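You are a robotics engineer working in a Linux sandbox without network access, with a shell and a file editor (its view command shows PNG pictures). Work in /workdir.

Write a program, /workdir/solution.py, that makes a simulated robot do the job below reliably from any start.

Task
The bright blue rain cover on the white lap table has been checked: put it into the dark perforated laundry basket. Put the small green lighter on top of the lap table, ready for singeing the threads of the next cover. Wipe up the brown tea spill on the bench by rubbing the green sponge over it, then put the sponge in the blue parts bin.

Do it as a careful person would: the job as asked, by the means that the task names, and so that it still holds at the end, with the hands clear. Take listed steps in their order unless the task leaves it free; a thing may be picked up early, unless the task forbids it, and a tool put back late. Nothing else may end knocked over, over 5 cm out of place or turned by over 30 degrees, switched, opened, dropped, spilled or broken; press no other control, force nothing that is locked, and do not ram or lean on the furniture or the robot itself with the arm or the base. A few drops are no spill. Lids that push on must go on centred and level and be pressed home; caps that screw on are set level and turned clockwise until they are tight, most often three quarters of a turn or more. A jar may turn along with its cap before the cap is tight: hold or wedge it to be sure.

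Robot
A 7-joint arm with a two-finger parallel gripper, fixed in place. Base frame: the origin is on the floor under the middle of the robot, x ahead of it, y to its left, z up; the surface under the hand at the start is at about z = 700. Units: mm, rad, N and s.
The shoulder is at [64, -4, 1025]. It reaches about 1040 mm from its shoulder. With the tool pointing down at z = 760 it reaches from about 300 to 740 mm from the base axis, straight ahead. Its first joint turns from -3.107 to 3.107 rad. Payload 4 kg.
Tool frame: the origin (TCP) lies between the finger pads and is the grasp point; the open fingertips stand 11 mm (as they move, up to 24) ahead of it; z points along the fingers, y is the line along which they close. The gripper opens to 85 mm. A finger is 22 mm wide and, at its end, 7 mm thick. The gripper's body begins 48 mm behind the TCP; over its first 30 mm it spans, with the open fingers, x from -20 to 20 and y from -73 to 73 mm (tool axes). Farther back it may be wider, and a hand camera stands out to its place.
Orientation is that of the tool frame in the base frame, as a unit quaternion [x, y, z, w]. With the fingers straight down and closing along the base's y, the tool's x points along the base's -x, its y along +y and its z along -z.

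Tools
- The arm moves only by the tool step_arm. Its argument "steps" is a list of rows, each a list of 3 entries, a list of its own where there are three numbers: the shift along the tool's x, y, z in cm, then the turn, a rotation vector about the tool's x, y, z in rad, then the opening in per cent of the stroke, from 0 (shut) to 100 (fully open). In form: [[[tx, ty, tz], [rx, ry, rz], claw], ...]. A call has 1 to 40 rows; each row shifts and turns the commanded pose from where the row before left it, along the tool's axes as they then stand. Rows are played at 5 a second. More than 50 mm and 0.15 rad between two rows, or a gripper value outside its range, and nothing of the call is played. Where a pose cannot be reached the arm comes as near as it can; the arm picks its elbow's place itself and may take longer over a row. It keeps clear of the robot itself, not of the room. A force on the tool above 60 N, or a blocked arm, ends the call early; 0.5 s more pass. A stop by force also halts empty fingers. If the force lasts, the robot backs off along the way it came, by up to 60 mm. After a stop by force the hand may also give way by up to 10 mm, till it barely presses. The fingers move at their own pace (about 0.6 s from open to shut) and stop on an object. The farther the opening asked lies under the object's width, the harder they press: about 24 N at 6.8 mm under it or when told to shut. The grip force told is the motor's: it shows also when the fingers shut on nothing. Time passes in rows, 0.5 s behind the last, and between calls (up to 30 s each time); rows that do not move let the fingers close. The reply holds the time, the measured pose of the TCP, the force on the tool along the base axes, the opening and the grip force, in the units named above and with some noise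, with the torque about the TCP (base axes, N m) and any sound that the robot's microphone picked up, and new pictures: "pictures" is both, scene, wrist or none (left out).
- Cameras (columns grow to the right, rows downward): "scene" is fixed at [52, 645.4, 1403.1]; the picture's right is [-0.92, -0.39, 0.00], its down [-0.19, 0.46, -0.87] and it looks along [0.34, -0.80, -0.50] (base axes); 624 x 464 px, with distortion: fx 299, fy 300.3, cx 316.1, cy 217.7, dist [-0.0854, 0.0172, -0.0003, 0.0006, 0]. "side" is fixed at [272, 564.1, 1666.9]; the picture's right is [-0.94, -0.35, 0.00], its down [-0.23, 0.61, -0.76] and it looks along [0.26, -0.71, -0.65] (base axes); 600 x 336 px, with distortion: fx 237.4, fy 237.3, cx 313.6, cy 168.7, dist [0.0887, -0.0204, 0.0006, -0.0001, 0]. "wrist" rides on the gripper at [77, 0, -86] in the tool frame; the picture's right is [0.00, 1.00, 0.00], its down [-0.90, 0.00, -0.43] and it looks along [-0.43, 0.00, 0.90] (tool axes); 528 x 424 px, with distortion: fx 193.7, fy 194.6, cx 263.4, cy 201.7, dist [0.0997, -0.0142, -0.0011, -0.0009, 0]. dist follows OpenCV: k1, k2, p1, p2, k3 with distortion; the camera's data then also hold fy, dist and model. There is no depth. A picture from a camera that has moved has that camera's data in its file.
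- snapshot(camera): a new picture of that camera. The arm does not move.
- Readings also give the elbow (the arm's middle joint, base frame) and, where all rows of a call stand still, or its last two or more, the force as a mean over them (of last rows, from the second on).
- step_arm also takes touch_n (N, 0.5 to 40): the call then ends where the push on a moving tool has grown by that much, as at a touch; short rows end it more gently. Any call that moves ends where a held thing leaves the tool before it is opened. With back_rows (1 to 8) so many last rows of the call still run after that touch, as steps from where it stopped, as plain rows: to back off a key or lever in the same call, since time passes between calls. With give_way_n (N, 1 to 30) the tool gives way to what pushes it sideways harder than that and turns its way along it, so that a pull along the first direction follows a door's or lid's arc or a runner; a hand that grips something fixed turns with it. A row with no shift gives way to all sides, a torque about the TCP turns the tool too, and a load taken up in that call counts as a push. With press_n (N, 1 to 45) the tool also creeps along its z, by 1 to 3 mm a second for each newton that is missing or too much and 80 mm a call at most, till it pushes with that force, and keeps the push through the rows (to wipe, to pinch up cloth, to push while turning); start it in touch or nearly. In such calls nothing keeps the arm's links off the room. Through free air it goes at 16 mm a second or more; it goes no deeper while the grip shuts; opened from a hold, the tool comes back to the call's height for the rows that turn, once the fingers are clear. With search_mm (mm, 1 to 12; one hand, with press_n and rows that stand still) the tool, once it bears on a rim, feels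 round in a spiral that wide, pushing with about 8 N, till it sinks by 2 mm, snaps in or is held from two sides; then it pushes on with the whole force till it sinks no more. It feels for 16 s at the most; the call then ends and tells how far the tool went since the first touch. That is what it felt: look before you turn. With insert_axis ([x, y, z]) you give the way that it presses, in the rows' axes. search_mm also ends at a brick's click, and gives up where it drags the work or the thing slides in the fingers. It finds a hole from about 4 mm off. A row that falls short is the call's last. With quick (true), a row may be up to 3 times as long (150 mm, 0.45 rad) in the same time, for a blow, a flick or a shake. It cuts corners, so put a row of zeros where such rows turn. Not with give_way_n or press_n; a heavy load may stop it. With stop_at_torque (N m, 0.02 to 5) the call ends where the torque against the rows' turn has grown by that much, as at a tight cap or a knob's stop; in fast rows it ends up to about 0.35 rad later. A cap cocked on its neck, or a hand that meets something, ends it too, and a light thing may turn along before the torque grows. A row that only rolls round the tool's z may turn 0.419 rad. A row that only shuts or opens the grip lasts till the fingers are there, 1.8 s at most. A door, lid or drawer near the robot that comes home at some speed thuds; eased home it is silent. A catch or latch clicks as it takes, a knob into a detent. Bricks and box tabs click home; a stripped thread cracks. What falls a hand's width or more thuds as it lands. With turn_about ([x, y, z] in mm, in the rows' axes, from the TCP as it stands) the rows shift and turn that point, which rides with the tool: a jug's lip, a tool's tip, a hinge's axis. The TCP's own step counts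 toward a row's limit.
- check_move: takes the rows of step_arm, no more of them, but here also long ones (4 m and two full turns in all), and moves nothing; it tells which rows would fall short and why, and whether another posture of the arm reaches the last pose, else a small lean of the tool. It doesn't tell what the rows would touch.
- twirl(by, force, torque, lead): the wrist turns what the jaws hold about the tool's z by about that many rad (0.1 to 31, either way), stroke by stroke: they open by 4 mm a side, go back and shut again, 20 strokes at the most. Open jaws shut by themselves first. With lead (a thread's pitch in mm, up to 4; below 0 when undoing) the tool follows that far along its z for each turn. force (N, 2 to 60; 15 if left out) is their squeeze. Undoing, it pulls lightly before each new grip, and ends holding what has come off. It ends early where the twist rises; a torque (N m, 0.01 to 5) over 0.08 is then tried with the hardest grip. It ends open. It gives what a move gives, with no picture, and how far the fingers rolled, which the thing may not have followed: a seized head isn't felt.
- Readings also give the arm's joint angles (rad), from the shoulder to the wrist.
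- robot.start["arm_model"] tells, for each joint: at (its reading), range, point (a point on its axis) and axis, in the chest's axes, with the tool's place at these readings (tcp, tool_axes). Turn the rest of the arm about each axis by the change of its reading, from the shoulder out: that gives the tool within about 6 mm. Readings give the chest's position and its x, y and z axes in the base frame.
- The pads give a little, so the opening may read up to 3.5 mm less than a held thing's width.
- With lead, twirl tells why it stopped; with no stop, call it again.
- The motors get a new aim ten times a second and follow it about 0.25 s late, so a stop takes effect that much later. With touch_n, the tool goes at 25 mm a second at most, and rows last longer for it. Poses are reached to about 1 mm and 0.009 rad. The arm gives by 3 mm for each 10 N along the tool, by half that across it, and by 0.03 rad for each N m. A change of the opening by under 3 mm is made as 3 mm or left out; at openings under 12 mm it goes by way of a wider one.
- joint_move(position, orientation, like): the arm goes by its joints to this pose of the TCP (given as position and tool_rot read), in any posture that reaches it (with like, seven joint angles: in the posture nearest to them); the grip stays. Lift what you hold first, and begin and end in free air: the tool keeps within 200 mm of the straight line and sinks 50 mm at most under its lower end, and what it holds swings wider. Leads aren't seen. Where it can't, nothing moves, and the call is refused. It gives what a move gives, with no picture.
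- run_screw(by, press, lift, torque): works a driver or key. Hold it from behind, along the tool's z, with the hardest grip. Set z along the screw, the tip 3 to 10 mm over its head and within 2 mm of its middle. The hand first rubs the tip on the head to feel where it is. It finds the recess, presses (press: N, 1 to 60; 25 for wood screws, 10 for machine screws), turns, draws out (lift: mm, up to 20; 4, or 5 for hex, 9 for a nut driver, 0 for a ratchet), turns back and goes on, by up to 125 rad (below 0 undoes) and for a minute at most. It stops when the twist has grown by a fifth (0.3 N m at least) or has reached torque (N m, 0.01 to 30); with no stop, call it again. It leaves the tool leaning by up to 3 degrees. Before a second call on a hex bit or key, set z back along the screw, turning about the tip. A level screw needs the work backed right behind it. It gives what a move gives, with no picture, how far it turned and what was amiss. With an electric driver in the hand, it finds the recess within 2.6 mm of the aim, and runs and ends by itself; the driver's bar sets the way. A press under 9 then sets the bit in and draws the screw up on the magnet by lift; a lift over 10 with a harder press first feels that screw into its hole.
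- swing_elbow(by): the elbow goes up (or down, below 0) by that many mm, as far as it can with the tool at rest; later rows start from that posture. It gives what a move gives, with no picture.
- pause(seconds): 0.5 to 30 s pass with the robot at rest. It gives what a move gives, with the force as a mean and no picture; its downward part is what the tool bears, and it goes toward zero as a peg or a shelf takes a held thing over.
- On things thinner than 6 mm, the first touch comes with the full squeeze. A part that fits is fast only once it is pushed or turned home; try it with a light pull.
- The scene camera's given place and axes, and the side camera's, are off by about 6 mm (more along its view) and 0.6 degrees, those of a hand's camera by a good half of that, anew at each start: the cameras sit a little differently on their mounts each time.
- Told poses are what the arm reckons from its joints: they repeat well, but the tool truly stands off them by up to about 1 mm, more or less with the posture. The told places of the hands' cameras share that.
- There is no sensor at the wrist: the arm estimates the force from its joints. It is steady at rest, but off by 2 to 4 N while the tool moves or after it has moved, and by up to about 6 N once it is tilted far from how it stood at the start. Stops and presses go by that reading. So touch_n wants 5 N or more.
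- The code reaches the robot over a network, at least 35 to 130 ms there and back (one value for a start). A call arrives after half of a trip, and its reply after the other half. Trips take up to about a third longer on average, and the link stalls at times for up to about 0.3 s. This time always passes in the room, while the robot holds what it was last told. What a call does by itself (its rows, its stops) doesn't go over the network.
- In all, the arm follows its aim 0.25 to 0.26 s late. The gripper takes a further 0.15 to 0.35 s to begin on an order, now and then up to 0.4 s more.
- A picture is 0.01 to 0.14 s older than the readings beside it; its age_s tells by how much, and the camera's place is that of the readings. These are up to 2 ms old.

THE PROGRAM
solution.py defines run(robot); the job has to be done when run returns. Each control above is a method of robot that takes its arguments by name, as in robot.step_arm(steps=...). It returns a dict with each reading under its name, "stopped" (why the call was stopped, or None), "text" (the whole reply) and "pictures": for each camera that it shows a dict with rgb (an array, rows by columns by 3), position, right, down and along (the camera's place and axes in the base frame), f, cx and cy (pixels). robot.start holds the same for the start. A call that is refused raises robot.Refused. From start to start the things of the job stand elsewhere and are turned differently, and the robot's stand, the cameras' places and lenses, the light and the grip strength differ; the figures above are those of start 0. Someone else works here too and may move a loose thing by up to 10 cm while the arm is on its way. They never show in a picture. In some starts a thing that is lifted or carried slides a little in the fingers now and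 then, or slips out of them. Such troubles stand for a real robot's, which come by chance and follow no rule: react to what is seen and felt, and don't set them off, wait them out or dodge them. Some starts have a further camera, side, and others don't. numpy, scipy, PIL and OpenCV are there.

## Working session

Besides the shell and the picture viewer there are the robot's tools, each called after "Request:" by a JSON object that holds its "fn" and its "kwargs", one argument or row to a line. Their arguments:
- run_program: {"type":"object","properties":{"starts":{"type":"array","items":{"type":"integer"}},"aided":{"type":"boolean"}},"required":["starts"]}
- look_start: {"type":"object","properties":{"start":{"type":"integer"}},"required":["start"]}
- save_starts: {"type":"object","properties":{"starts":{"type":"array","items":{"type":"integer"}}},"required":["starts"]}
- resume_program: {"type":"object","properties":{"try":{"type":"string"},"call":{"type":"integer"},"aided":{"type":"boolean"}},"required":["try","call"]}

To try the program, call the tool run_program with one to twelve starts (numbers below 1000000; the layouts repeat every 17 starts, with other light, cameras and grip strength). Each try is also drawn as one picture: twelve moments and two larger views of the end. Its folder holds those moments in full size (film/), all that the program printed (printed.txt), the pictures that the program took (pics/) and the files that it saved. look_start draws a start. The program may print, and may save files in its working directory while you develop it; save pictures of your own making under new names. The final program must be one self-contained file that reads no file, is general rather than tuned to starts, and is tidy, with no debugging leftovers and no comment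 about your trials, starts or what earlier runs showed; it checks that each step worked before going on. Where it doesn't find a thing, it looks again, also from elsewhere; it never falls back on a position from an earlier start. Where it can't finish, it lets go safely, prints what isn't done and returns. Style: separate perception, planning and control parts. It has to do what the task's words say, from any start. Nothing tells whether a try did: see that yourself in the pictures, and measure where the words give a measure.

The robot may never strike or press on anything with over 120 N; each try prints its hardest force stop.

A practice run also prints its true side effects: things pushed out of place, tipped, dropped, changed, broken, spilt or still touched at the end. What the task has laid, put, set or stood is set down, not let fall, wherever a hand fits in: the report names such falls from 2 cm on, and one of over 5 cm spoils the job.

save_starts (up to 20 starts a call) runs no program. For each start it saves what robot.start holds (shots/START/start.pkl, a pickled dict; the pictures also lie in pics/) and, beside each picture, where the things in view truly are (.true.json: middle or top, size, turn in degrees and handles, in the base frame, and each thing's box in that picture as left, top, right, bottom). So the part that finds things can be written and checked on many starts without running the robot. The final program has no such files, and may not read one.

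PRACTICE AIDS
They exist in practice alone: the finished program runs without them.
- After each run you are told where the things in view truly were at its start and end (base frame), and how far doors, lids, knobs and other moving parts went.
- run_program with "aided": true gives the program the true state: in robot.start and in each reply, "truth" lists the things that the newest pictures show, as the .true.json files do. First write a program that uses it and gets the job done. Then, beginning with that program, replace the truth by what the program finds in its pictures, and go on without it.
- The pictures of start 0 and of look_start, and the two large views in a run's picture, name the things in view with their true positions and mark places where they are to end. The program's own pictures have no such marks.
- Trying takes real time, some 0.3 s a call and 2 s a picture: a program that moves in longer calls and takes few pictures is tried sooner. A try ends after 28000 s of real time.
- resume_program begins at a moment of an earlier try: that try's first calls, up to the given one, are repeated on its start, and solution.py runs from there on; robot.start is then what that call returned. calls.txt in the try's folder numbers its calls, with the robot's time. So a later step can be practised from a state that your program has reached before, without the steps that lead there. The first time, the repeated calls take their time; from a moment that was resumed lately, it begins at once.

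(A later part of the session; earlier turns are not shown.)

Request:
{"fn": "run_program", "kwargs": {
  "starts": [125,126,127,128,129,130,131,132,133,134,135,136]
}}

```text
start 125: the program ran to its end; ended at 198 s after 96 calls; force stops 0; side effects: none; picture: runs/037_start125/film.png
truly, at the start (base frame, mm): bright blue rain cover middle [844.0, 183.0, 960.0], its own corners (two of the hem, then the upper outer ends) [[759.0, 270.0, 967.0], [753.0, 132.0, 959.0], [904.0, 30.0, 971.0], [949.0, 297.0, 959.0]], the middle of its top edge [933.0, 167.0, 953.0], 90% lying open; laundry basket middle [770.0, -515.0, 874.0], turned -90.0 degrees; thread lighter middle [441.0, 208.0, 706.0], turned -85.0 degrees; lap table top top [780.0, 80.0, 950.0], turned -90.0 degrees; scouring sponge middle [330.0, -230.0, 713.0]; parts bin middle [312.0, -400.0, 762.0], turned 71.0 degrees
truly, at the end (base frame, mm): bright blue rain cover middle [725.0, -444.0, 784.0], its own corners (two of the hem, then the upper outer ends) [[769.0, -402.0, 751.0], [687.0, -430.0, 832.0], [656.0, -479.0, 731.0], [705.0, -474.0, 758.0]], the middle of its top edge [776.0, -503.0, 779.0], 29% lying open; laundry basket middle [770.0, -515.0, 874.0], turned -90.0 degrees; thread lighter middle [809.0, 99.0, 956.0], turned -173.0 degrees; lap table top top [780.0, 80.0, 950.0], turned -90.0 degrees; scouring sponge middle [307.0, -418.0, 717.0]; parts bin middle [312.0, -400.0, 762.0], turned 71.0 degrees; bottle cap middle [508.0, -308.0, 891.0], turned 110.0 degrees
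truly, parts that move: left folding leg turns from 0 (shut) to 96 (open) degrees: -0 at the start, -0 to 0.3 on the way, 0.3 at the end; right folding leg turns from 0 (shut) to 96 (open) degrees: -0 at the start, -0 to 0.1 on the way, 0.1 at the end
The job is done.

start 126: the program ran to its end; ended at 238 s after 119 calls; force stops 0; side effects: none; picture: runs/037_start126/film.png
truly, at the start (base frame, mm): bright blue rain cover middle [844.0, 283.0, 960.0], its own corners (two of the hem, then the upper outer ends) [[759.0, 369.0, 967.0], [753.0, 232.0, 959.0], [904.0, 130.0, 971.0], [949.0, 397.0, 959.0]], the middle of its top edge [933.0, 267.0, 953.0], 90% lying open; laundry basket middle [770.0, -415.0, 874.0], turned -90.0 degrees; thread lighter middle [280.0, 294.0, 706.0], turned 154.0 degrees; lap table top top [780.0, 180.0, 950.0], turned -90.0 degrees; scouring sponge middle [330.0, -130.0, 713.0]; parts bin middle [265.0, -280.0, 762.0], turned 26.0 degrees; bottle cap middle [508.0, -208.0, 891.0], turned 110.0 degrees
truly, at the end (base frame, mm): bright blue rain cover middle [771.0, -430.0, 783.0], its own corners (two of the hem, then the upper outer ends) [[735.0, -391.0, 768.0], [715.0, -386.0, 797.0], [725.0, -454.0, 759.0], [829.0, -396.0, 743.0]], the middle of its top edge [834.0, -467.0, 769.0], 33% lying open; laundry basket middle [770.0, -415.0, 874.0], turned -90.0 degrees; thread lighter middle [773.0, 213.0, 956.0], turned -164.0 degrees; lap table top top [780.0, 180.0, 950.0], turned -90.0 degrees; scouring sponge middle [279.0, -273.0, 717.0]; parts bin middle [265.0, -280.0, 762.0], turned 26.0 degrees; bottle cap middle [508.0, -208.0, 891.0], turned 110.0 degrees
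truly, parts that move: left folding leg turns from 0 (shut) to 96 (open) degrees: -0 at the start, -0 to -0 on the way, 0 at the end; right folding leg turns from 0 (shut) to 96 (open) degrees: -0 at the start, -0 to -0 on the way, -0 at the end
Could not put the lighter on the lap table at try 1: stopped in row 29: the held thing left the tool
The job is done.

start 127: the program ran to its end; ended at 203 s after 96 calls; force stops 0; side effects: none; picture: runs/037_start127/film.png
truly, at the start (base frame, mm): bright blue rain cover middle [844.0, 283.0, 960.0], its own corners (two of the hem, then the upper outer ends) [[759.0, 369.0, 967.0], [753.0, 232.0, 959.0], [904.0, 130.0, 971.0], [949.0, 397.0, 959.0]], the middle of its top edge [933.0, 267.0, 953.0], 90% lying open; laundry basket middle [770.0, -415.0, 874.0], turned -90.0 degrees; thread lighter middle [201.0, 403.0, 706.0], turned -105.0 degrees; lap table top top [780.0, 180.0, 950.0], turned -90.0 degrees; scouring sponge middle [330.0, -130.0, 713.0]; parts bin middle [278.0, -324.0, 762.0], turned 60.0 degrees; bottle cap middle [508.0, -208.0, 891.0], turned 110.0 degrees
truly, at the end (base frame, mm): bright blue rain cover middle [780.0, -416.0, 778.0], its own corners (two of the hem, then the upper outer ends) [[745.0, -390.0, 750.0], [735.0, -380.0, 818.0], [720.0, -466.0, 744.0], [832.0, -401.0, 731.0]], the middle of its top edge [822.0, -488.0, 778.0], 41% lying open; laundry basket middle [770.0, -415.0, 874.0], turned -90.0 degrees; thread lighter middle [807.0, 202.0, 956.0], turned -165.0 degrees; lap table top top [780.0, 180.0, 950.0], turned -90.0 degrees; scouring sponge middle [266.0, -340.0, 717.0]; parts bin middle [278.0, -324.0, 762.0], turned 60.0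 degrees; bottle cap middle [508.0, -208.0, 891.0], turned 110.0 degrees
truly, parts that move: left folding leg turns from 0 (shut) to 96 (open) degrees: -0 at the start, -0 to -0 on the way, -0 at the end; right folding leg turns from 0 (shut) to 96 (open) degrees: -0 at the start, -0 to -0 on the way, -0 at the end
The job is done.

start 128: the program ran to its end; ended at 218 s after 110 calls; force stops 0; side effects: none; picture: runs/037_start128/film.png
truly, at the start (base frame, mm): bright blue rain cover middle [844.0, 383.0, 960.0], its own corners (two of the hem, then the upper outer ends) [[759.0, 469.0, 967.0], [753.0, 332.0, 959.0], [904.0, 230.0, 971.0], [949.0, 497.0, 959.0]], the middle of its top edge [933.0, 367.0, 953.0], 90% lying open; laundry basket middle [770.0, -315.0, 874.0], turned -90.0 degrees; thread lighter middle [266.0, 266.0, 706.0], turned 10.0 degrees; lap table top top [780.0, 280.0, 950.0], turned -90.0 degrees; scouring sponge middle [330.0, -30.0, 713.0]; parts bin middle [272.0, -251.0, 762.0], turned 154.0 degrees
truly, at the end (base frame, mm): bright blue rain cover middle [753.0, -337.0, 790.0], its own corners (two of the hem, then the upper outer ends) [[738.0, -290.0, 763.0], [682.0, -340.0, 846.0], [711.0, -304.0, 736.0], [837.0, -345.0, 742.0]], the middle of its top edge [796.0, -383.0, 769.0], 36% lying open; laundry basket middle [770.0, -315.0, 874.0], turned -90.0 degrees; thread lighter middle [721.0, 175.0, 956.0], turned 15.0 degrees; lap table top top [780.0, 280.0, 950.0], turned -90.0 degrees; scouring sponge middle [285.0, -258.0, 717.0]; parts bin middle [272.0, -251.0, 762.0], turned 154.0 degrees; bottle cap middle [508.0, -108.0, 891.0], turned 110.0 degrees; water bottle middle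 [508.0, -108.0, 799.0], turned 110.0 degrees
truly, parts that move: left folding leg turns from 0 (shut) to 96 (open) degrees: -0 at the start, -0 to -0 on the way, -0 at the end; right folding leg turns from 0 (shut) to 96 (open) degrees: -0 at the start, -0 to -0 on the way, -0 at the end
The job is done.

start 129: the program ran to its end; ended at 195 s after 96 calls; force stops 0; side effects: none; picture: runs/037_start129/film.png
truly, at the start (base frame, mm): bright blue rain cover middle [844.0, 383.0, 960.0], its own corners (two of the hem, then the upper outer ends) [[759.0, 469.0, 967.0], [753.0, 332.0, 959.0], [904.0, 230.0, 971.0], [949.0, 497.0, 959.0]], the middle of its top edge [933.0, 367.0, 953.0], 90% lying open; laundry basket middle [770.0, -315.0, 874.0], turned -90.0 degrees; thread lighter middle [395.0, 383.0, 706.0], turned -176.0 degrees; lap table top top [780.0, 280.0, 950.0], turned -90.0 degrees; scouring sponge middle [330.0, -30.0, 713.0]; parts bin middle [315.0, -284.0, 762.0], turned -136.0 degrees
truly, at the end (base frame, mm): bright blue rain cover middle [764.0, -334.0, 793.0], its own corners (two of the hem, then the upper outer ends) [[743.0, -286.0, 775.0], [695.0, -339.0, 855.0], [712.0, -304.0, 737.0], [824.0, -340.0, 733.0]], the middle of its top edge [783.0, -381.0, 763.0], 32% lying open; laundry basket middle [770.0, -315.0, 874.0], turned -90.0 degrees; thread lighter middle [756.0, 299.0, 956.0], turned -156.0 degrees; lap table top top [780.0, 280.0, 950.0], turned -90.0 degrees; scouring sponge middle [303.0, -297.0, 717.0]; parts bin middle [315.0, -284.0, 762.0], turned -136.0 degrees; bottle cap middle [508.0, -108.0, 891.0], turned 110.0 degrees; water bottle middle [508.0, -108.0, 799.0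], turned 110.0 degrees
truly, parts that move: left folding leg turns from 0 (shut) to 96 (open) degrees: -0 at the start, -0 to -0 on the way, 0 at the end; right folding leg turns from 0 (shut) to 96 (open) degrees: -0 at the start, -0 to -0 on the way, -0 at the end
The job is done.

start 130: the program ran to its end; ended at 193 s after 96 calls; force stops 0; side effects: none; picture: runs/037_start130/film.png
truly, at the start (base frame, mm): bright blue rain cover middle [844.0, 183.0, 960.0], its own corners (two of the hem, then the upper outer ends) [[759.0, 269.0, 967.0], [753.0, 132.0, 959.0], [904.0, 30.0, 971.0], [949.0, 297.0, 959.0]], the middle of its top edge [933.0, 167.0, 953.0], 90% lying open; laundry basket middle [770.0, -515.0, 874.0], turned -90.0 degrees; thread lighter middle [382.0, 71.0, 706.0], turned -162.0 degrees; lap table top top [780.0, 80.0, 950.0], turned -90.0 degrees; scouring sponge middle [330.0, -230.0, 713.0]; parts bin middle [294.0, -475.0, 762.0], turned 65.0 degrees; bottle cap middle [508.0, -308.0, 891.0], turned 110.0 degrees
truly, at the end (base frame, mm): bright blue rain cover middle [725.0, -505.0, 778.0], its own corners (two of the hem, then the upper outer ends) [[689.0, -463.0, 738.0], [661.0, -491.0, 773.0], [710.0, -474.0, 739.0], [808.0, -492.0, 745.0]], the middle of its top edge [787.0, -558.0, 788.0], 36% lying open; laundry basket middle [770.0, -515.0, 874.0], turned -90.0 degrees; thread lighter middle [790.0, 100.0, 956.0], turned -173.0 degrees; lap table top top [780.0, 80.0, 950.0], turned -90.0 degrees; scouring sponge middle [283.0, -493.0, 717.0]; parts bin middle [294.0, -475.0, 762.0], turned 65.0 degrees; bottle cap middle [508.0, -308.0, 891.0], turned 110.0 degrees
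truly, parts that move: left folding leg turns from 0 (shut) to 96 (open) degrees: -0 at the start, -0 to 0.1 on the way, 0.1 at the end; right folding leg turns from 0 (shut) to 96 (open) degrees: -0 at the start, -0 to -0 on the way, -0 at the end
The job is done.

start 131: the program ran to its end; ended at 204 s after 96 calls; force stops 0; side effects: none; picture: runs/037_start131/film.png
truly, at the start (base frame, mm): bright blue rain cover middle [844.0, 333.0, 960.0], its own corners (two of the hem, then the upper outer ends) [[759.0, 419.0, 967.0], [753.0, 282.0, 959.0], [904.0, 180.0, 971.0], [949.0, 447.0, 959.0]], the middle of its top edge [933.0, 317.0, 953.0], 90% lying open; laundry basket middle [770.0, -365.0, 874.0], turned -90.0 degrees; thread lighter middle [361.0, 354.0, 706.0], turned -179.0 degrees; lap table top top [780.0, 230.0, 950.0], turned -90.0 degrees; scouring sponge middle [330.0, -80.0, 713.0]; parts bin middle [323.0, -339.0, 762.0], turned -5.0 degrees; bottle cap middle [508.0, -158.0, 891.0], turned 110.0 degrees
truly, at the end (base frame, mm): bright blue rain cover middle [760.0, -379.0, 785.0], its own corners (two of the hem, then the upper outer ends) [[735.0, -354.0, 770.0], [713.0, -347.0, 853.0], [729.0, -351.0, 740.0], [845.0, -374.0, 728.0]], the middle of its top edge [808.0, -438.0, 775.0], 36% lying open; laundry basket middle [770.0, -365.0, 874.0], turned -90.0 degrees; thread lighter middle [782.0, 254.0, 956.0], turned -161.0 degrees; lap table top top [780.0, 230.0, 950.0], turned -90.0 degrees; scouring sponge middle [340.0, -342.0, 717.0]; parts bin middle [323.0, -339.0, 762.0], turned -5.0 degrees; bottle cap middle [508.0, -158.0, 891.0], turned 110.0 degrees; water bottle middle [508.0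, -158.0, 799.0], turned 110.0 degrees
truly, parts that move: left folding leg turns from 0 (shut) to 96 (open) degrees: -0 at the start, -0 to 0.1 on the way, 0.1 at the end; right folding leg turns from 0 (shut) to 96 (open) degrees: -0 at the start, -0 to -0 on the way, -0 at the end
The job is done.

start 132: the program ran to its end; ended at 219 s after 106 calls; force stops 0; side effects: none; picture: runs/037_start132/film.png
truly, at the start (base frame, mm): bright blue rain cover middle [844.0, 333.0, 960.0], its own corners (two of the hem, then the upper outer ends) [[759.0, 419.0, 967.0], [753.0, 282.0, 959.0], [904.0, 180.0, 971.0], [949.0, 447.0, 959.0]], the middle of its top edge [933.0, 317.0, 953.0], 90% lying open; laundry basket middle [770.0, -365.0, 874.0], turned -90.0 degrees; thread lighter middle [241.0, 260.0, 706.0], turned -18.0 degrees; lap table top top [780.0, 230.0, 950.0], turned -90.0 degrees; scouring sponge middle [330.0, -80.0, 713.0]; parts bin middle [338.0, -350.0, 762.0], turned -168.0 degrees
truly, at the end (base frame, mm): bright blue rain cover middle [779.0, -389.0, 787.0], its own corners (two of the hem, then the upper outer ends) [[757.0, -356.0, 767.0], [696.0, -388.0, 824.0], [756.0, -351.0, 758.0], [846.0, -385.0, 720.0]], the middle of its top edge [826.0, -450.0, 791.0], 39% lying open; laundry basket middle [770.0, -365.0, 874.0], turned -90.0 degrees; thread lighter middle [768.0, 243.0, 956.0], turned 19.0 degrees; lap table top top [781.0, 230.0, 950.0], turned -90.0 degrees; scouring sponge middle [355.0, -347.0, 717.0]; parts bin middle [338.0, -350.0, 762.0], turned -168.0 degrees; bottle cap middle [508.0, -158.0, 891.0], turned 110.0 degrees; water bottle middle [508.0, -158.0, 799.0], turned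 110.0 degrees
truly, parts that move: left folding leg turns from 0 (shut) to 96 (open) degrees: -0 at the start, -0 to -0 on the way, 0 at the end; right folding leg turns from 0 (shut) to 96 (open) degrees: -0 at the start, -0 to -0 on the way, -0 at the end
The job is done.

start 133: the program ran to its end; ended at 186 s after 96 calls; force stops 0; side effects: none; picture: runs/037_start133/film.png
truly, at the start (base frame, mm): bright blue rain cover middle [844.0, 183.0, 960.0], its own corners (two of the hem, then the upper outer ends) [[759.0, 269.0, 967.0], [753.0, 132.0, 959.0], [904.0, 30.0, 971.0], [949.0, 297.0, 959.0]], the middle of its top edge [933.0, 167.0, 953.0], 90% lying open; laundry basket middle [770.0, -515.0, 874.0], turned -90.0 degrees; thread lighter middle [324.0, 89.0, 706.0], turned 161.0 degrees; lap table top top [780.0, 80.0, 950.0], turned -90.0 degrees; scouring sponge middle [330.0, -230.0, 713.0]; parts bin middle [311.0, -425.0, 762.0], turned 112.0 degrees; bottle cap middle [508.0, -308.0, 891.0], turned 110.0 degrees
truly, at the end (base frame, mm): bright blue rain cover middle [723.0, -499.0, 778.0], its own corners (two of the hem, then the upper outer ends) [[695.0, -433.0, 756.0], [666.0, -469.0, 760.0], [709.0, -480.0, 743.0], [804.0, -476.0, 751.0]], the middle of its top edge [780.0, -560.0, 786.0], 40% lying open; laundry basket middle [770.0, -515.0, 874.0], turned -90.0 degrees; thread lighter middle [730.0, 101.0, 956.0], turned -171.0 degrees; lap table top top [780.0, 80.0, 950.0], turned -90.0 degrees; scouring sponge middle [318.0, -440.0, 717.0]; parts bin middle [311.0, -425.0, 762.0], turned 112.0 degrees; bottle cap middle [508.0, -308.0, 891.0], turned 110.0 degrees
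truly, parts that move: left folding leg turns from 0 (shut) to 96 (open) degrees: -0 at the start, -0 to -0 on the way, -0 at the end; right folding leg turns from 0 (shut) to 96 (open) degrees: -0 at the start, -0 to -0 on the way, -0 at the end
The job is done.

start 134: the program ran to its end; ended at 191 s after 96 calls; force stops 0; side effects: none; picture: runs/037_start134/film.png
truly, at the start (base frame, mm): bright blue rain cover middle [844.0, 433.0, 960.0], its own corners (two of the hem, then the upper outer ends) [[759.0, 519.0, 967.0], [753.0, 382.0, 959.0], [904.0, 280.0, 971.0], [949.0, 547.0, 959.0]], the middle of its top edge [933.0, 417.0, 953.0], 90% lying open; laundry basket middle [770.0, -265.0, 874.0], turned -90.0 degrees; thread lighter middle [324.0, 336.0, 706.0], turned -81.0 degrees; lap table top top [780.0, 330.0, 950.0], turned -90.0 degrees; scouring sponge middle [330.0, 20.0, 713.0]; parts bin middle [280.0, -206.0, 762.0], turned 166.0 degrees
truly, at the end (base frame, mm): bright blue rain cover middle [782.0, -250.0, 788.0], its own corners (two of the hem, then the upper outer ends) [[739.0, -179.0, 783.0], [745.0, -305.0, 795.0], [721.0, -277.0, 746.0], [803.0, -274.0, 740.0]], the middle of its top edge [848.0, -295.0, 776.0], 32% lying open; laundry basket middle [770.0, -265.0, 874.0], turned -90.0 degrees; thread lighter middle [728.0, 352.0, 956.0], turned -153.0 degrees; lap table top top [780.0, 330.0, 950.0], turned -90.0 degrees; scouring sponge middle [297.0, -206.0, 717.0]; parts bin middle [280.0, -206.0, 762.0], turned 166.0 degrees; bottle cap middle [508.0, -58.0, 891.0], turned 110.0 degrees; water bottle middle [508.0, -58.0, 799.0], turned 110.0 degrees
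truly, parts that move: right folding leg turns from 0 (shut) to 96 (open) degrees: -0 at the start, -0 to -0 on the way, -0 at the end; left folding leg turns from 0 (shut) to 96 (open) degrees: -0 at the start, -0 to -0 on the way, 0 at the end
The job is done.

start 135: the program ran to its end; ended at 193 s after 96 calls; force stops 0; side effects: none; picture: runs/037_start135/film.png
truly, at the start (base frame, mm): bright blue rain cover middle [894.0, 233.0, 960.0], its own corners (two of the hem, then the upper outer ends) [[809.0, 320.0, 967.0], [803.0, 182.0, 959.0], [954.0, 80.0, 971.0], [999.0, 347.0, 959.0]], the middle of its top edge [983.0, 217.0, 953.0], 90% lying open; laundry basket middle [820.0, -465.0, 874.0], turned -90.0 degrees; thread lighter middle [260.0, 282.0, 706.0], turned 178.0 degrees; lap table top top [830.0, 130.0, 950.0], turned -90.0 degrees; scouring sponge middle [380.0, -180.0, 713.0]; parts bin middle [340.0, -397.0, 762.0], turned -165.0 degrees; bottle cap middle [558.0, -258.0, 891.0], turned 110.0 degrees
truly, at the end (base frame, mm): bright blue rain cover middle [781.0, -445.0, 784.0], its own corners (two of the hem, then the upper outer ends) [[729.0, -425.0, 761.0], [725.0, -411.0, 810.0], [775.0, -464.0, 737.0], [832.0, -396.0, 753.0]], the middle of its top edge [854.0, -470.0, 759.0], 32% lying open; laundry basket middle [820.0, -465.0, 874.0], turned -90.0 degrees; thread lighter middle [813.0, 151.0, 956.0], turned -169.0 degrees; lap table top top [830.0, 130.0, 950.0], turned -90.0 degrees; scouring sponge middle [358.0, -394.0, 717.0]; parts bin middle [340.0, -397.0, 762.0], turned -165.0 degrees; bottle cap middle [558.0, -258.0, 891.0], turned 110.0 degrees
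truly, parts that move: left folding leg turns from 0 (shut) to 96 (open) degrees: -0 at the start, -0 to -0 on the way, 0 at the end; right folding leg turns from 0 (shut) to 96 (open) degrees: -0 at the start, -0 to -0 on the way, -0 at the end
The job is done.

start 136: the program ran to its end; ended at 197 s after 96 calls; force stops 0; side effects: none; picture: runs/037_start136/film.png
truly, at the start (base frame, mm): bright blue rain cover middle [844.0, 83.0, 960.0], its own corners (two of the hem, then the upper outer ends) [[759.0, 169.0, 967.0], [753.0, 32.0, 959.0], [904.0, -70.0, 971.0], [949.0, 197.0, 959.0]], the middle of its top edge [933.0, 67.0, 953.0], 90% lying open; laundry basket middle [770.0, -615.0, 874.0], turned -90.0 degrees; thread lighter middle [350.0, 143.0, 706.0], turned -124.0 degrees; lap table top top [780.0, -20.0, 950.0], turned -90.0 degrees; scouring sponge middle [330.0, -330.0, 713.0]; parts bin middle [336.0, -597.0, 762.0], turned 11.0 degrees
truly, at the end (base frame, mm): bright blue rain cover middle [730.0, -592.0, 787.0], its own corners (two of the hem, then the upper outer ends) [[770.0, -552.0, 766.0], [643.0, -562.0, 802.0], [725.0, -646.0, 747.0], [810.0, -596.0, 744.0]], the middle of its top edge [786.0, -657.0, 794.0], 35% lying open; laundry basket middle [770.0, -615.0, 874.0], turned -90.0 degrees; thread lighter middle [784.0, 1.0, 956.0], turned -180.0 degrees; lap table top top [780.0, -20.0, 950.0], turned -90.0 degrees; scouring sponge middle [355.0, -592.0, 717.0]; parts bin middle [336.0, -597.0, 762.0], turned 11.0 degrees
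truly, parts that move: left folding leg turns from 0 (shut) to 96 (open) degrees: -0 at the start, -0 to 0.1 on the way, 0.1 at the end; right folding leg turns from 0 (shut) to 96 (open) degrees: -0 at the start, -0 to -0 on the way, -0 at the end
The job is done.
```

```bash
cd /workdir && python t40.py 'runs/037_start*' '{125:(330,-230),126:(330,-130),127:(330,-130),128:(330,-30),129:(330,-30),130:(330,-230),131:(330,-80),132:(330,-80),133:(330,-230),134:(330,20),135:(380,-180),136:(330,-330)}' '(0,182)'; for s in 126 128 132; do echo == $s; sed -n 18,82p runs/037_start$s/calls.txt | tr '\n' ';'; echo; done; md5sum solution.py built.py
```

```text
== 126
18 37.9 s step_arm;19 38.0 s snapshot;20 39.9 s step_arm;21 39.9 s snapshot;22 43.6 s step_arm;23 43.7 s snapshot;24 44.5 s step_arm;25 47.3 s step_arm;26 49.8 s step_arm;27 55.1 s step_arm;28 55.2 s snapshot;29 59.4 s step_arm;30 70.8 s step_arm;31 72.6 s step_arm;32 75.1 s step_arm;33 76.6 s step_arm;34 76.7 s snapshot;35 78.4 s step_arm;36 78.5 s snapshot;37 81.2 s step_arm;38 88.2 s step_arm;39 88.3 s snapshot;40 90.1 s step_arm;41 90.1 s snapshot;42 91.4 s step_arm;43 91.5 s snapshot;44 95.7 s step_arm;45 95.8 s snapshot;46 97.3 s step_arm;47 97.3 s snapshot;48 102.4 s step_arm;49 102.5 s snapshot;50 104.4 s step_arm;51 104.4 s snapshot;52 105.9 s step_arm;53 107.6 s step_arm;54 107.7 s snapshot;55 110.1 s step_arm;56 111.2 s step_arm;57 118.0 s step_arm;58 119.0 s step_arm;59 120.6 s step_arm;60 124.1 s joint_move;61 126.1 s step_arm;62 126.1 s snapshot;63 130.6 s joint_move;64 130.7 s snapshot;65 133.9 s joint_move;66 134.0 s snapshot;67 138.0 s joint_move;68 138.1 s snapshot;69 140.0 s joint_move;70 140.0 s snapshot;71 142.7 s joint_move;72 142.7 s snapshot;73 145.8 s joint_move;74 145.8 s snapshot;75 149.3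 s step_arm;76 149.3 s snapshot;77 150.8 s step_arm;78 150.9 s snapshot;79 156.0 s step_arm;80 156.1 s snapshot;81 157.9 s step_arm;82 158.0 s snapshot;
== 128
18 38.3 s step_arm;19 38.5 s snapshot;20 40.5 s step_arm;21 40.6 s snapshot;22 44.5 s step_arm;23 44.6 s snapshot;24 45.6 s step_arm;25 48.0 s step_arm;26 50.5 s step_arm;27 56.0 s step_arm;28 56.2 s snapshot;29 60.6 s step_arm;30 72.0 s step_arm;31 74.0 s step_arm;32 76.7 s step_arm;33 78.4 s step_arm;34 78.5 s snapshot;35 80.2 s step_arm;36 80.4 s snapshot;37 82.6 s step_arm;38 88.8 s step_arm;39 89.0 s snapshot;40 91.1 s step_arm;41 91.2 s snapshot;42 93.0 s step_arm;43 94.9 s step_arm;44 96.0 s step_arm;45 97.6 s step_arm;46 98.8 s step_arm;47 98.9 s snapshot;48 101.6 s step_arm;49 101.8 s snapshot;50 103.3 s step_arm;51 103.5 s snapshot;52 106.7 s step_arm;53 106.8 s snapshot;54 108.9 s step_arm;55 109.0 s snapshot;56 110.9 s step_arm;57 112.6 s step_arm;58 112.7 s snapshot;59 114.7 s step_arm;60 116.6 s step_arm;61 123.1 s step_arm;62 126.0 s step_arm;63 127.8 s step_arm;64 128.9 s step_arm;65 130.0 s step_arm;66 131.8 s step_arm;67 131.9 s snapshot;68 133.5 s step_arm;69 133.6 s snapshot;70 139.7 s step_arm;71 139.9 s snapshot;72 141.6 s step_arm;73 141.8 s snapshot;74 143.9 s step_arm;75 147.4 s step_arm;76 147.5 s snapshot;77 149.2 s step_arm;78 149.4 s snapshot;79 150.5 s step_arm;80 152.9 s step_arm;81 153.0 s snapshot;82 155.2 s step_arm;
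== 132
18 39.2 s step_arm;19 39.3 s snapshot;20 41.4 s step_arm;21 41.5 s snapshot;22 45.4 s step_arm;23 45.5 s snapshot;24 46.4 s step_arm;25 49.2 s step_arm;26 51.9 s step_arm;27 57.6 s step_arm;28 57.7 s snapshot;29 61.7 s step_arm;30 73.1 s step_arm;31 75.2 s step_arm;32 77.8 s step_arm;33 79.3 s step_arm;34 79.4 s snapshot;35 81.1 s step_arm;36 81.3 s snapshot;37 83.9 s step_arm;38 91.6 s step_arm;39 91.7 s snapshot;40 93.6 s step_arm;41 93.8 s snapshot;42 95.4 s step_arm;43 95.5 s snapshot;44 99.2 s step_arm;45 99.3 s snapshot;46 101.1 s step_arm;47 101.2 s snapshot;48 106.1 s step_arm;49 106.2 s snapshot;50 108.1 s step_arm;51 108.2 s snapshot;52 109.8 s step_arm;53 111.5 s step_arm;54 111.6 s snapshot;55 113.5 s step_arm;56 114.5 s step_arm;57 121.1 s step_arm;58 123.3 s step_arm;59 125.0 s step_arm;60 126.0 s step_arm;61 127.0 s step_arm;62 128.9 s step_arm;63 129.0 s snapshot;64 130.5 s step_arm;65 130.7 s snapshot;66 136.4 s step_arm;67 136.5 s snapshot;68 138.2 s step_arm;69 138.3 s snapshot;70 140.7 s step_arm;71 144.9 s step_arm;72 145.0 s snapshot;73 146.7 s step_arm;74 146.8 s snapshot;75 147.9 s step_arm;76 150.2 s step_arm;77 150.3 s snapshot;78 152.4 s step_arm;79 153.9 s step_arm;80 156.2 s step_arm;81 156.3 s snapshot;82 158.1 s step_arm;
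71c51ec8dd28f84d9c06ff63f248d587  solution.py
71c51ec8dd28f84d9c06ff63f248d587  built.py
```

View /workdir/v/spill_final.png

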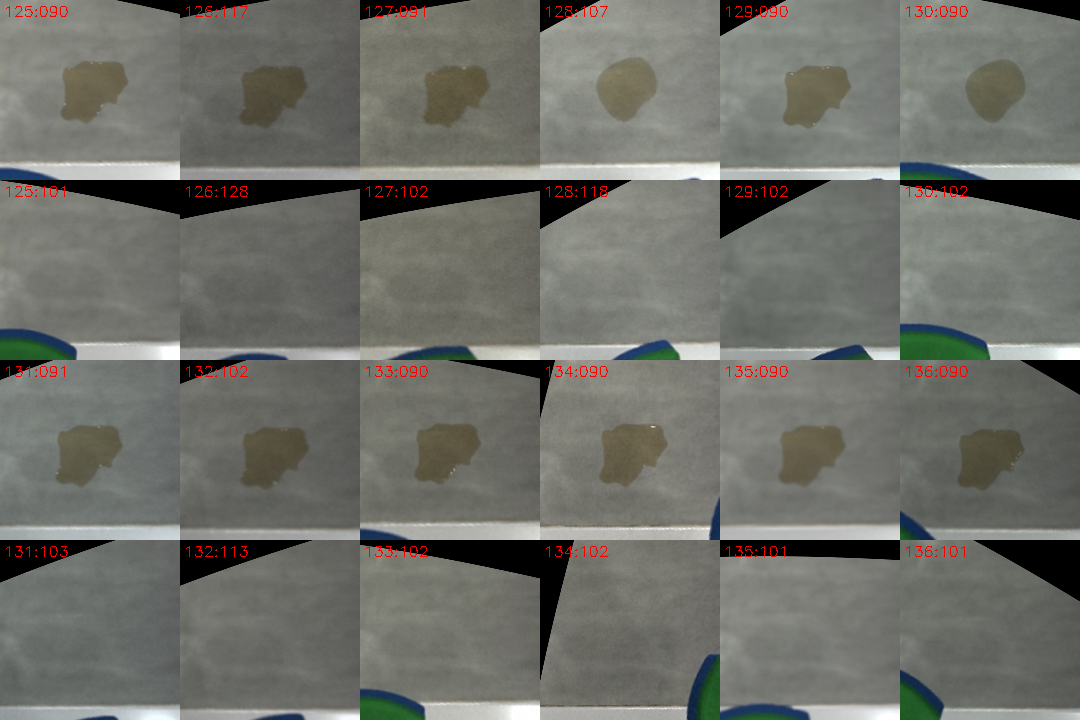

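View /workdir/runs/037_start126/film.png

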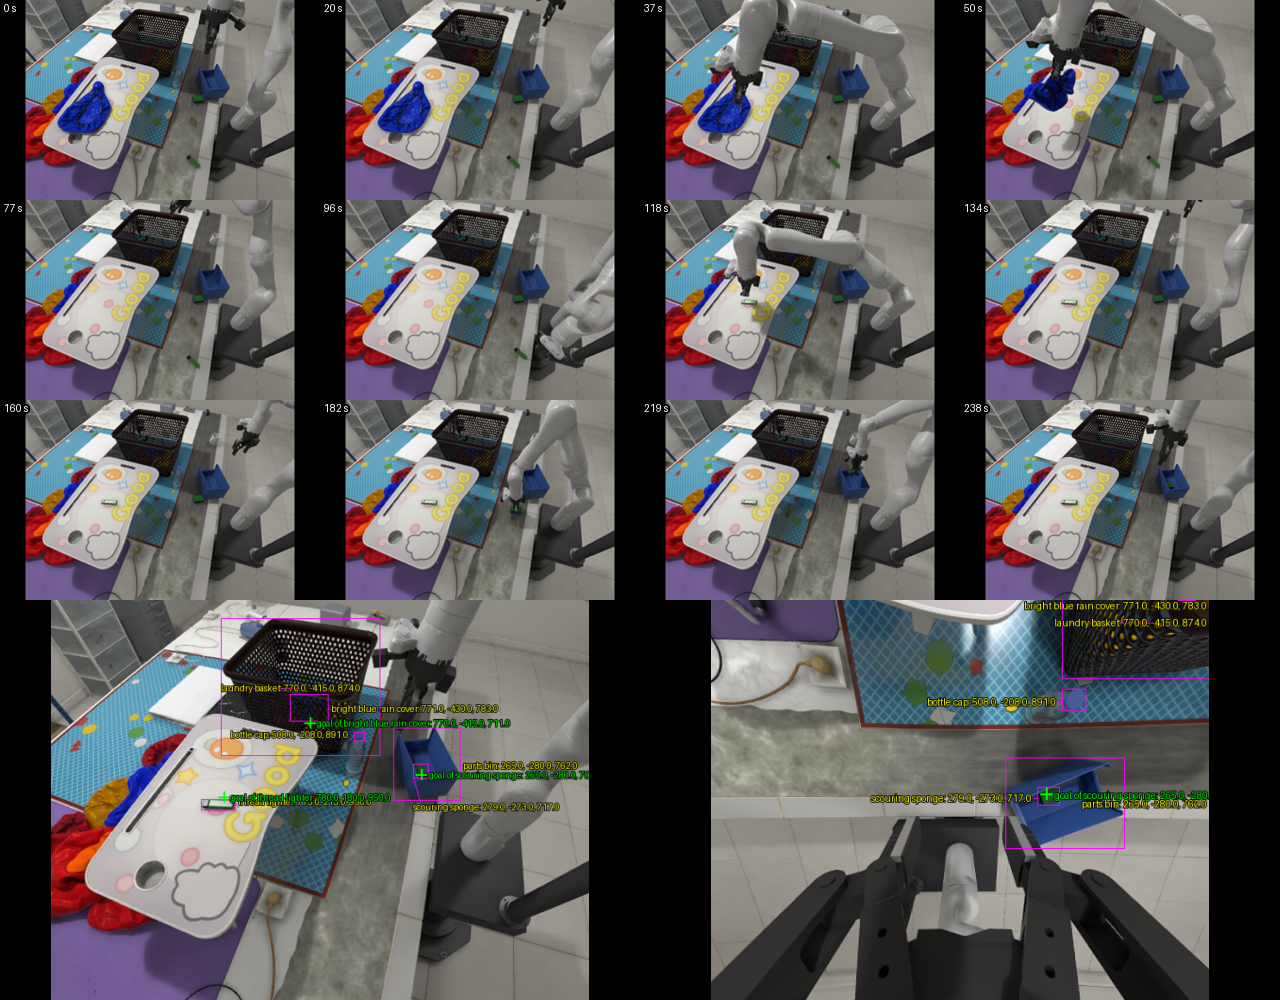

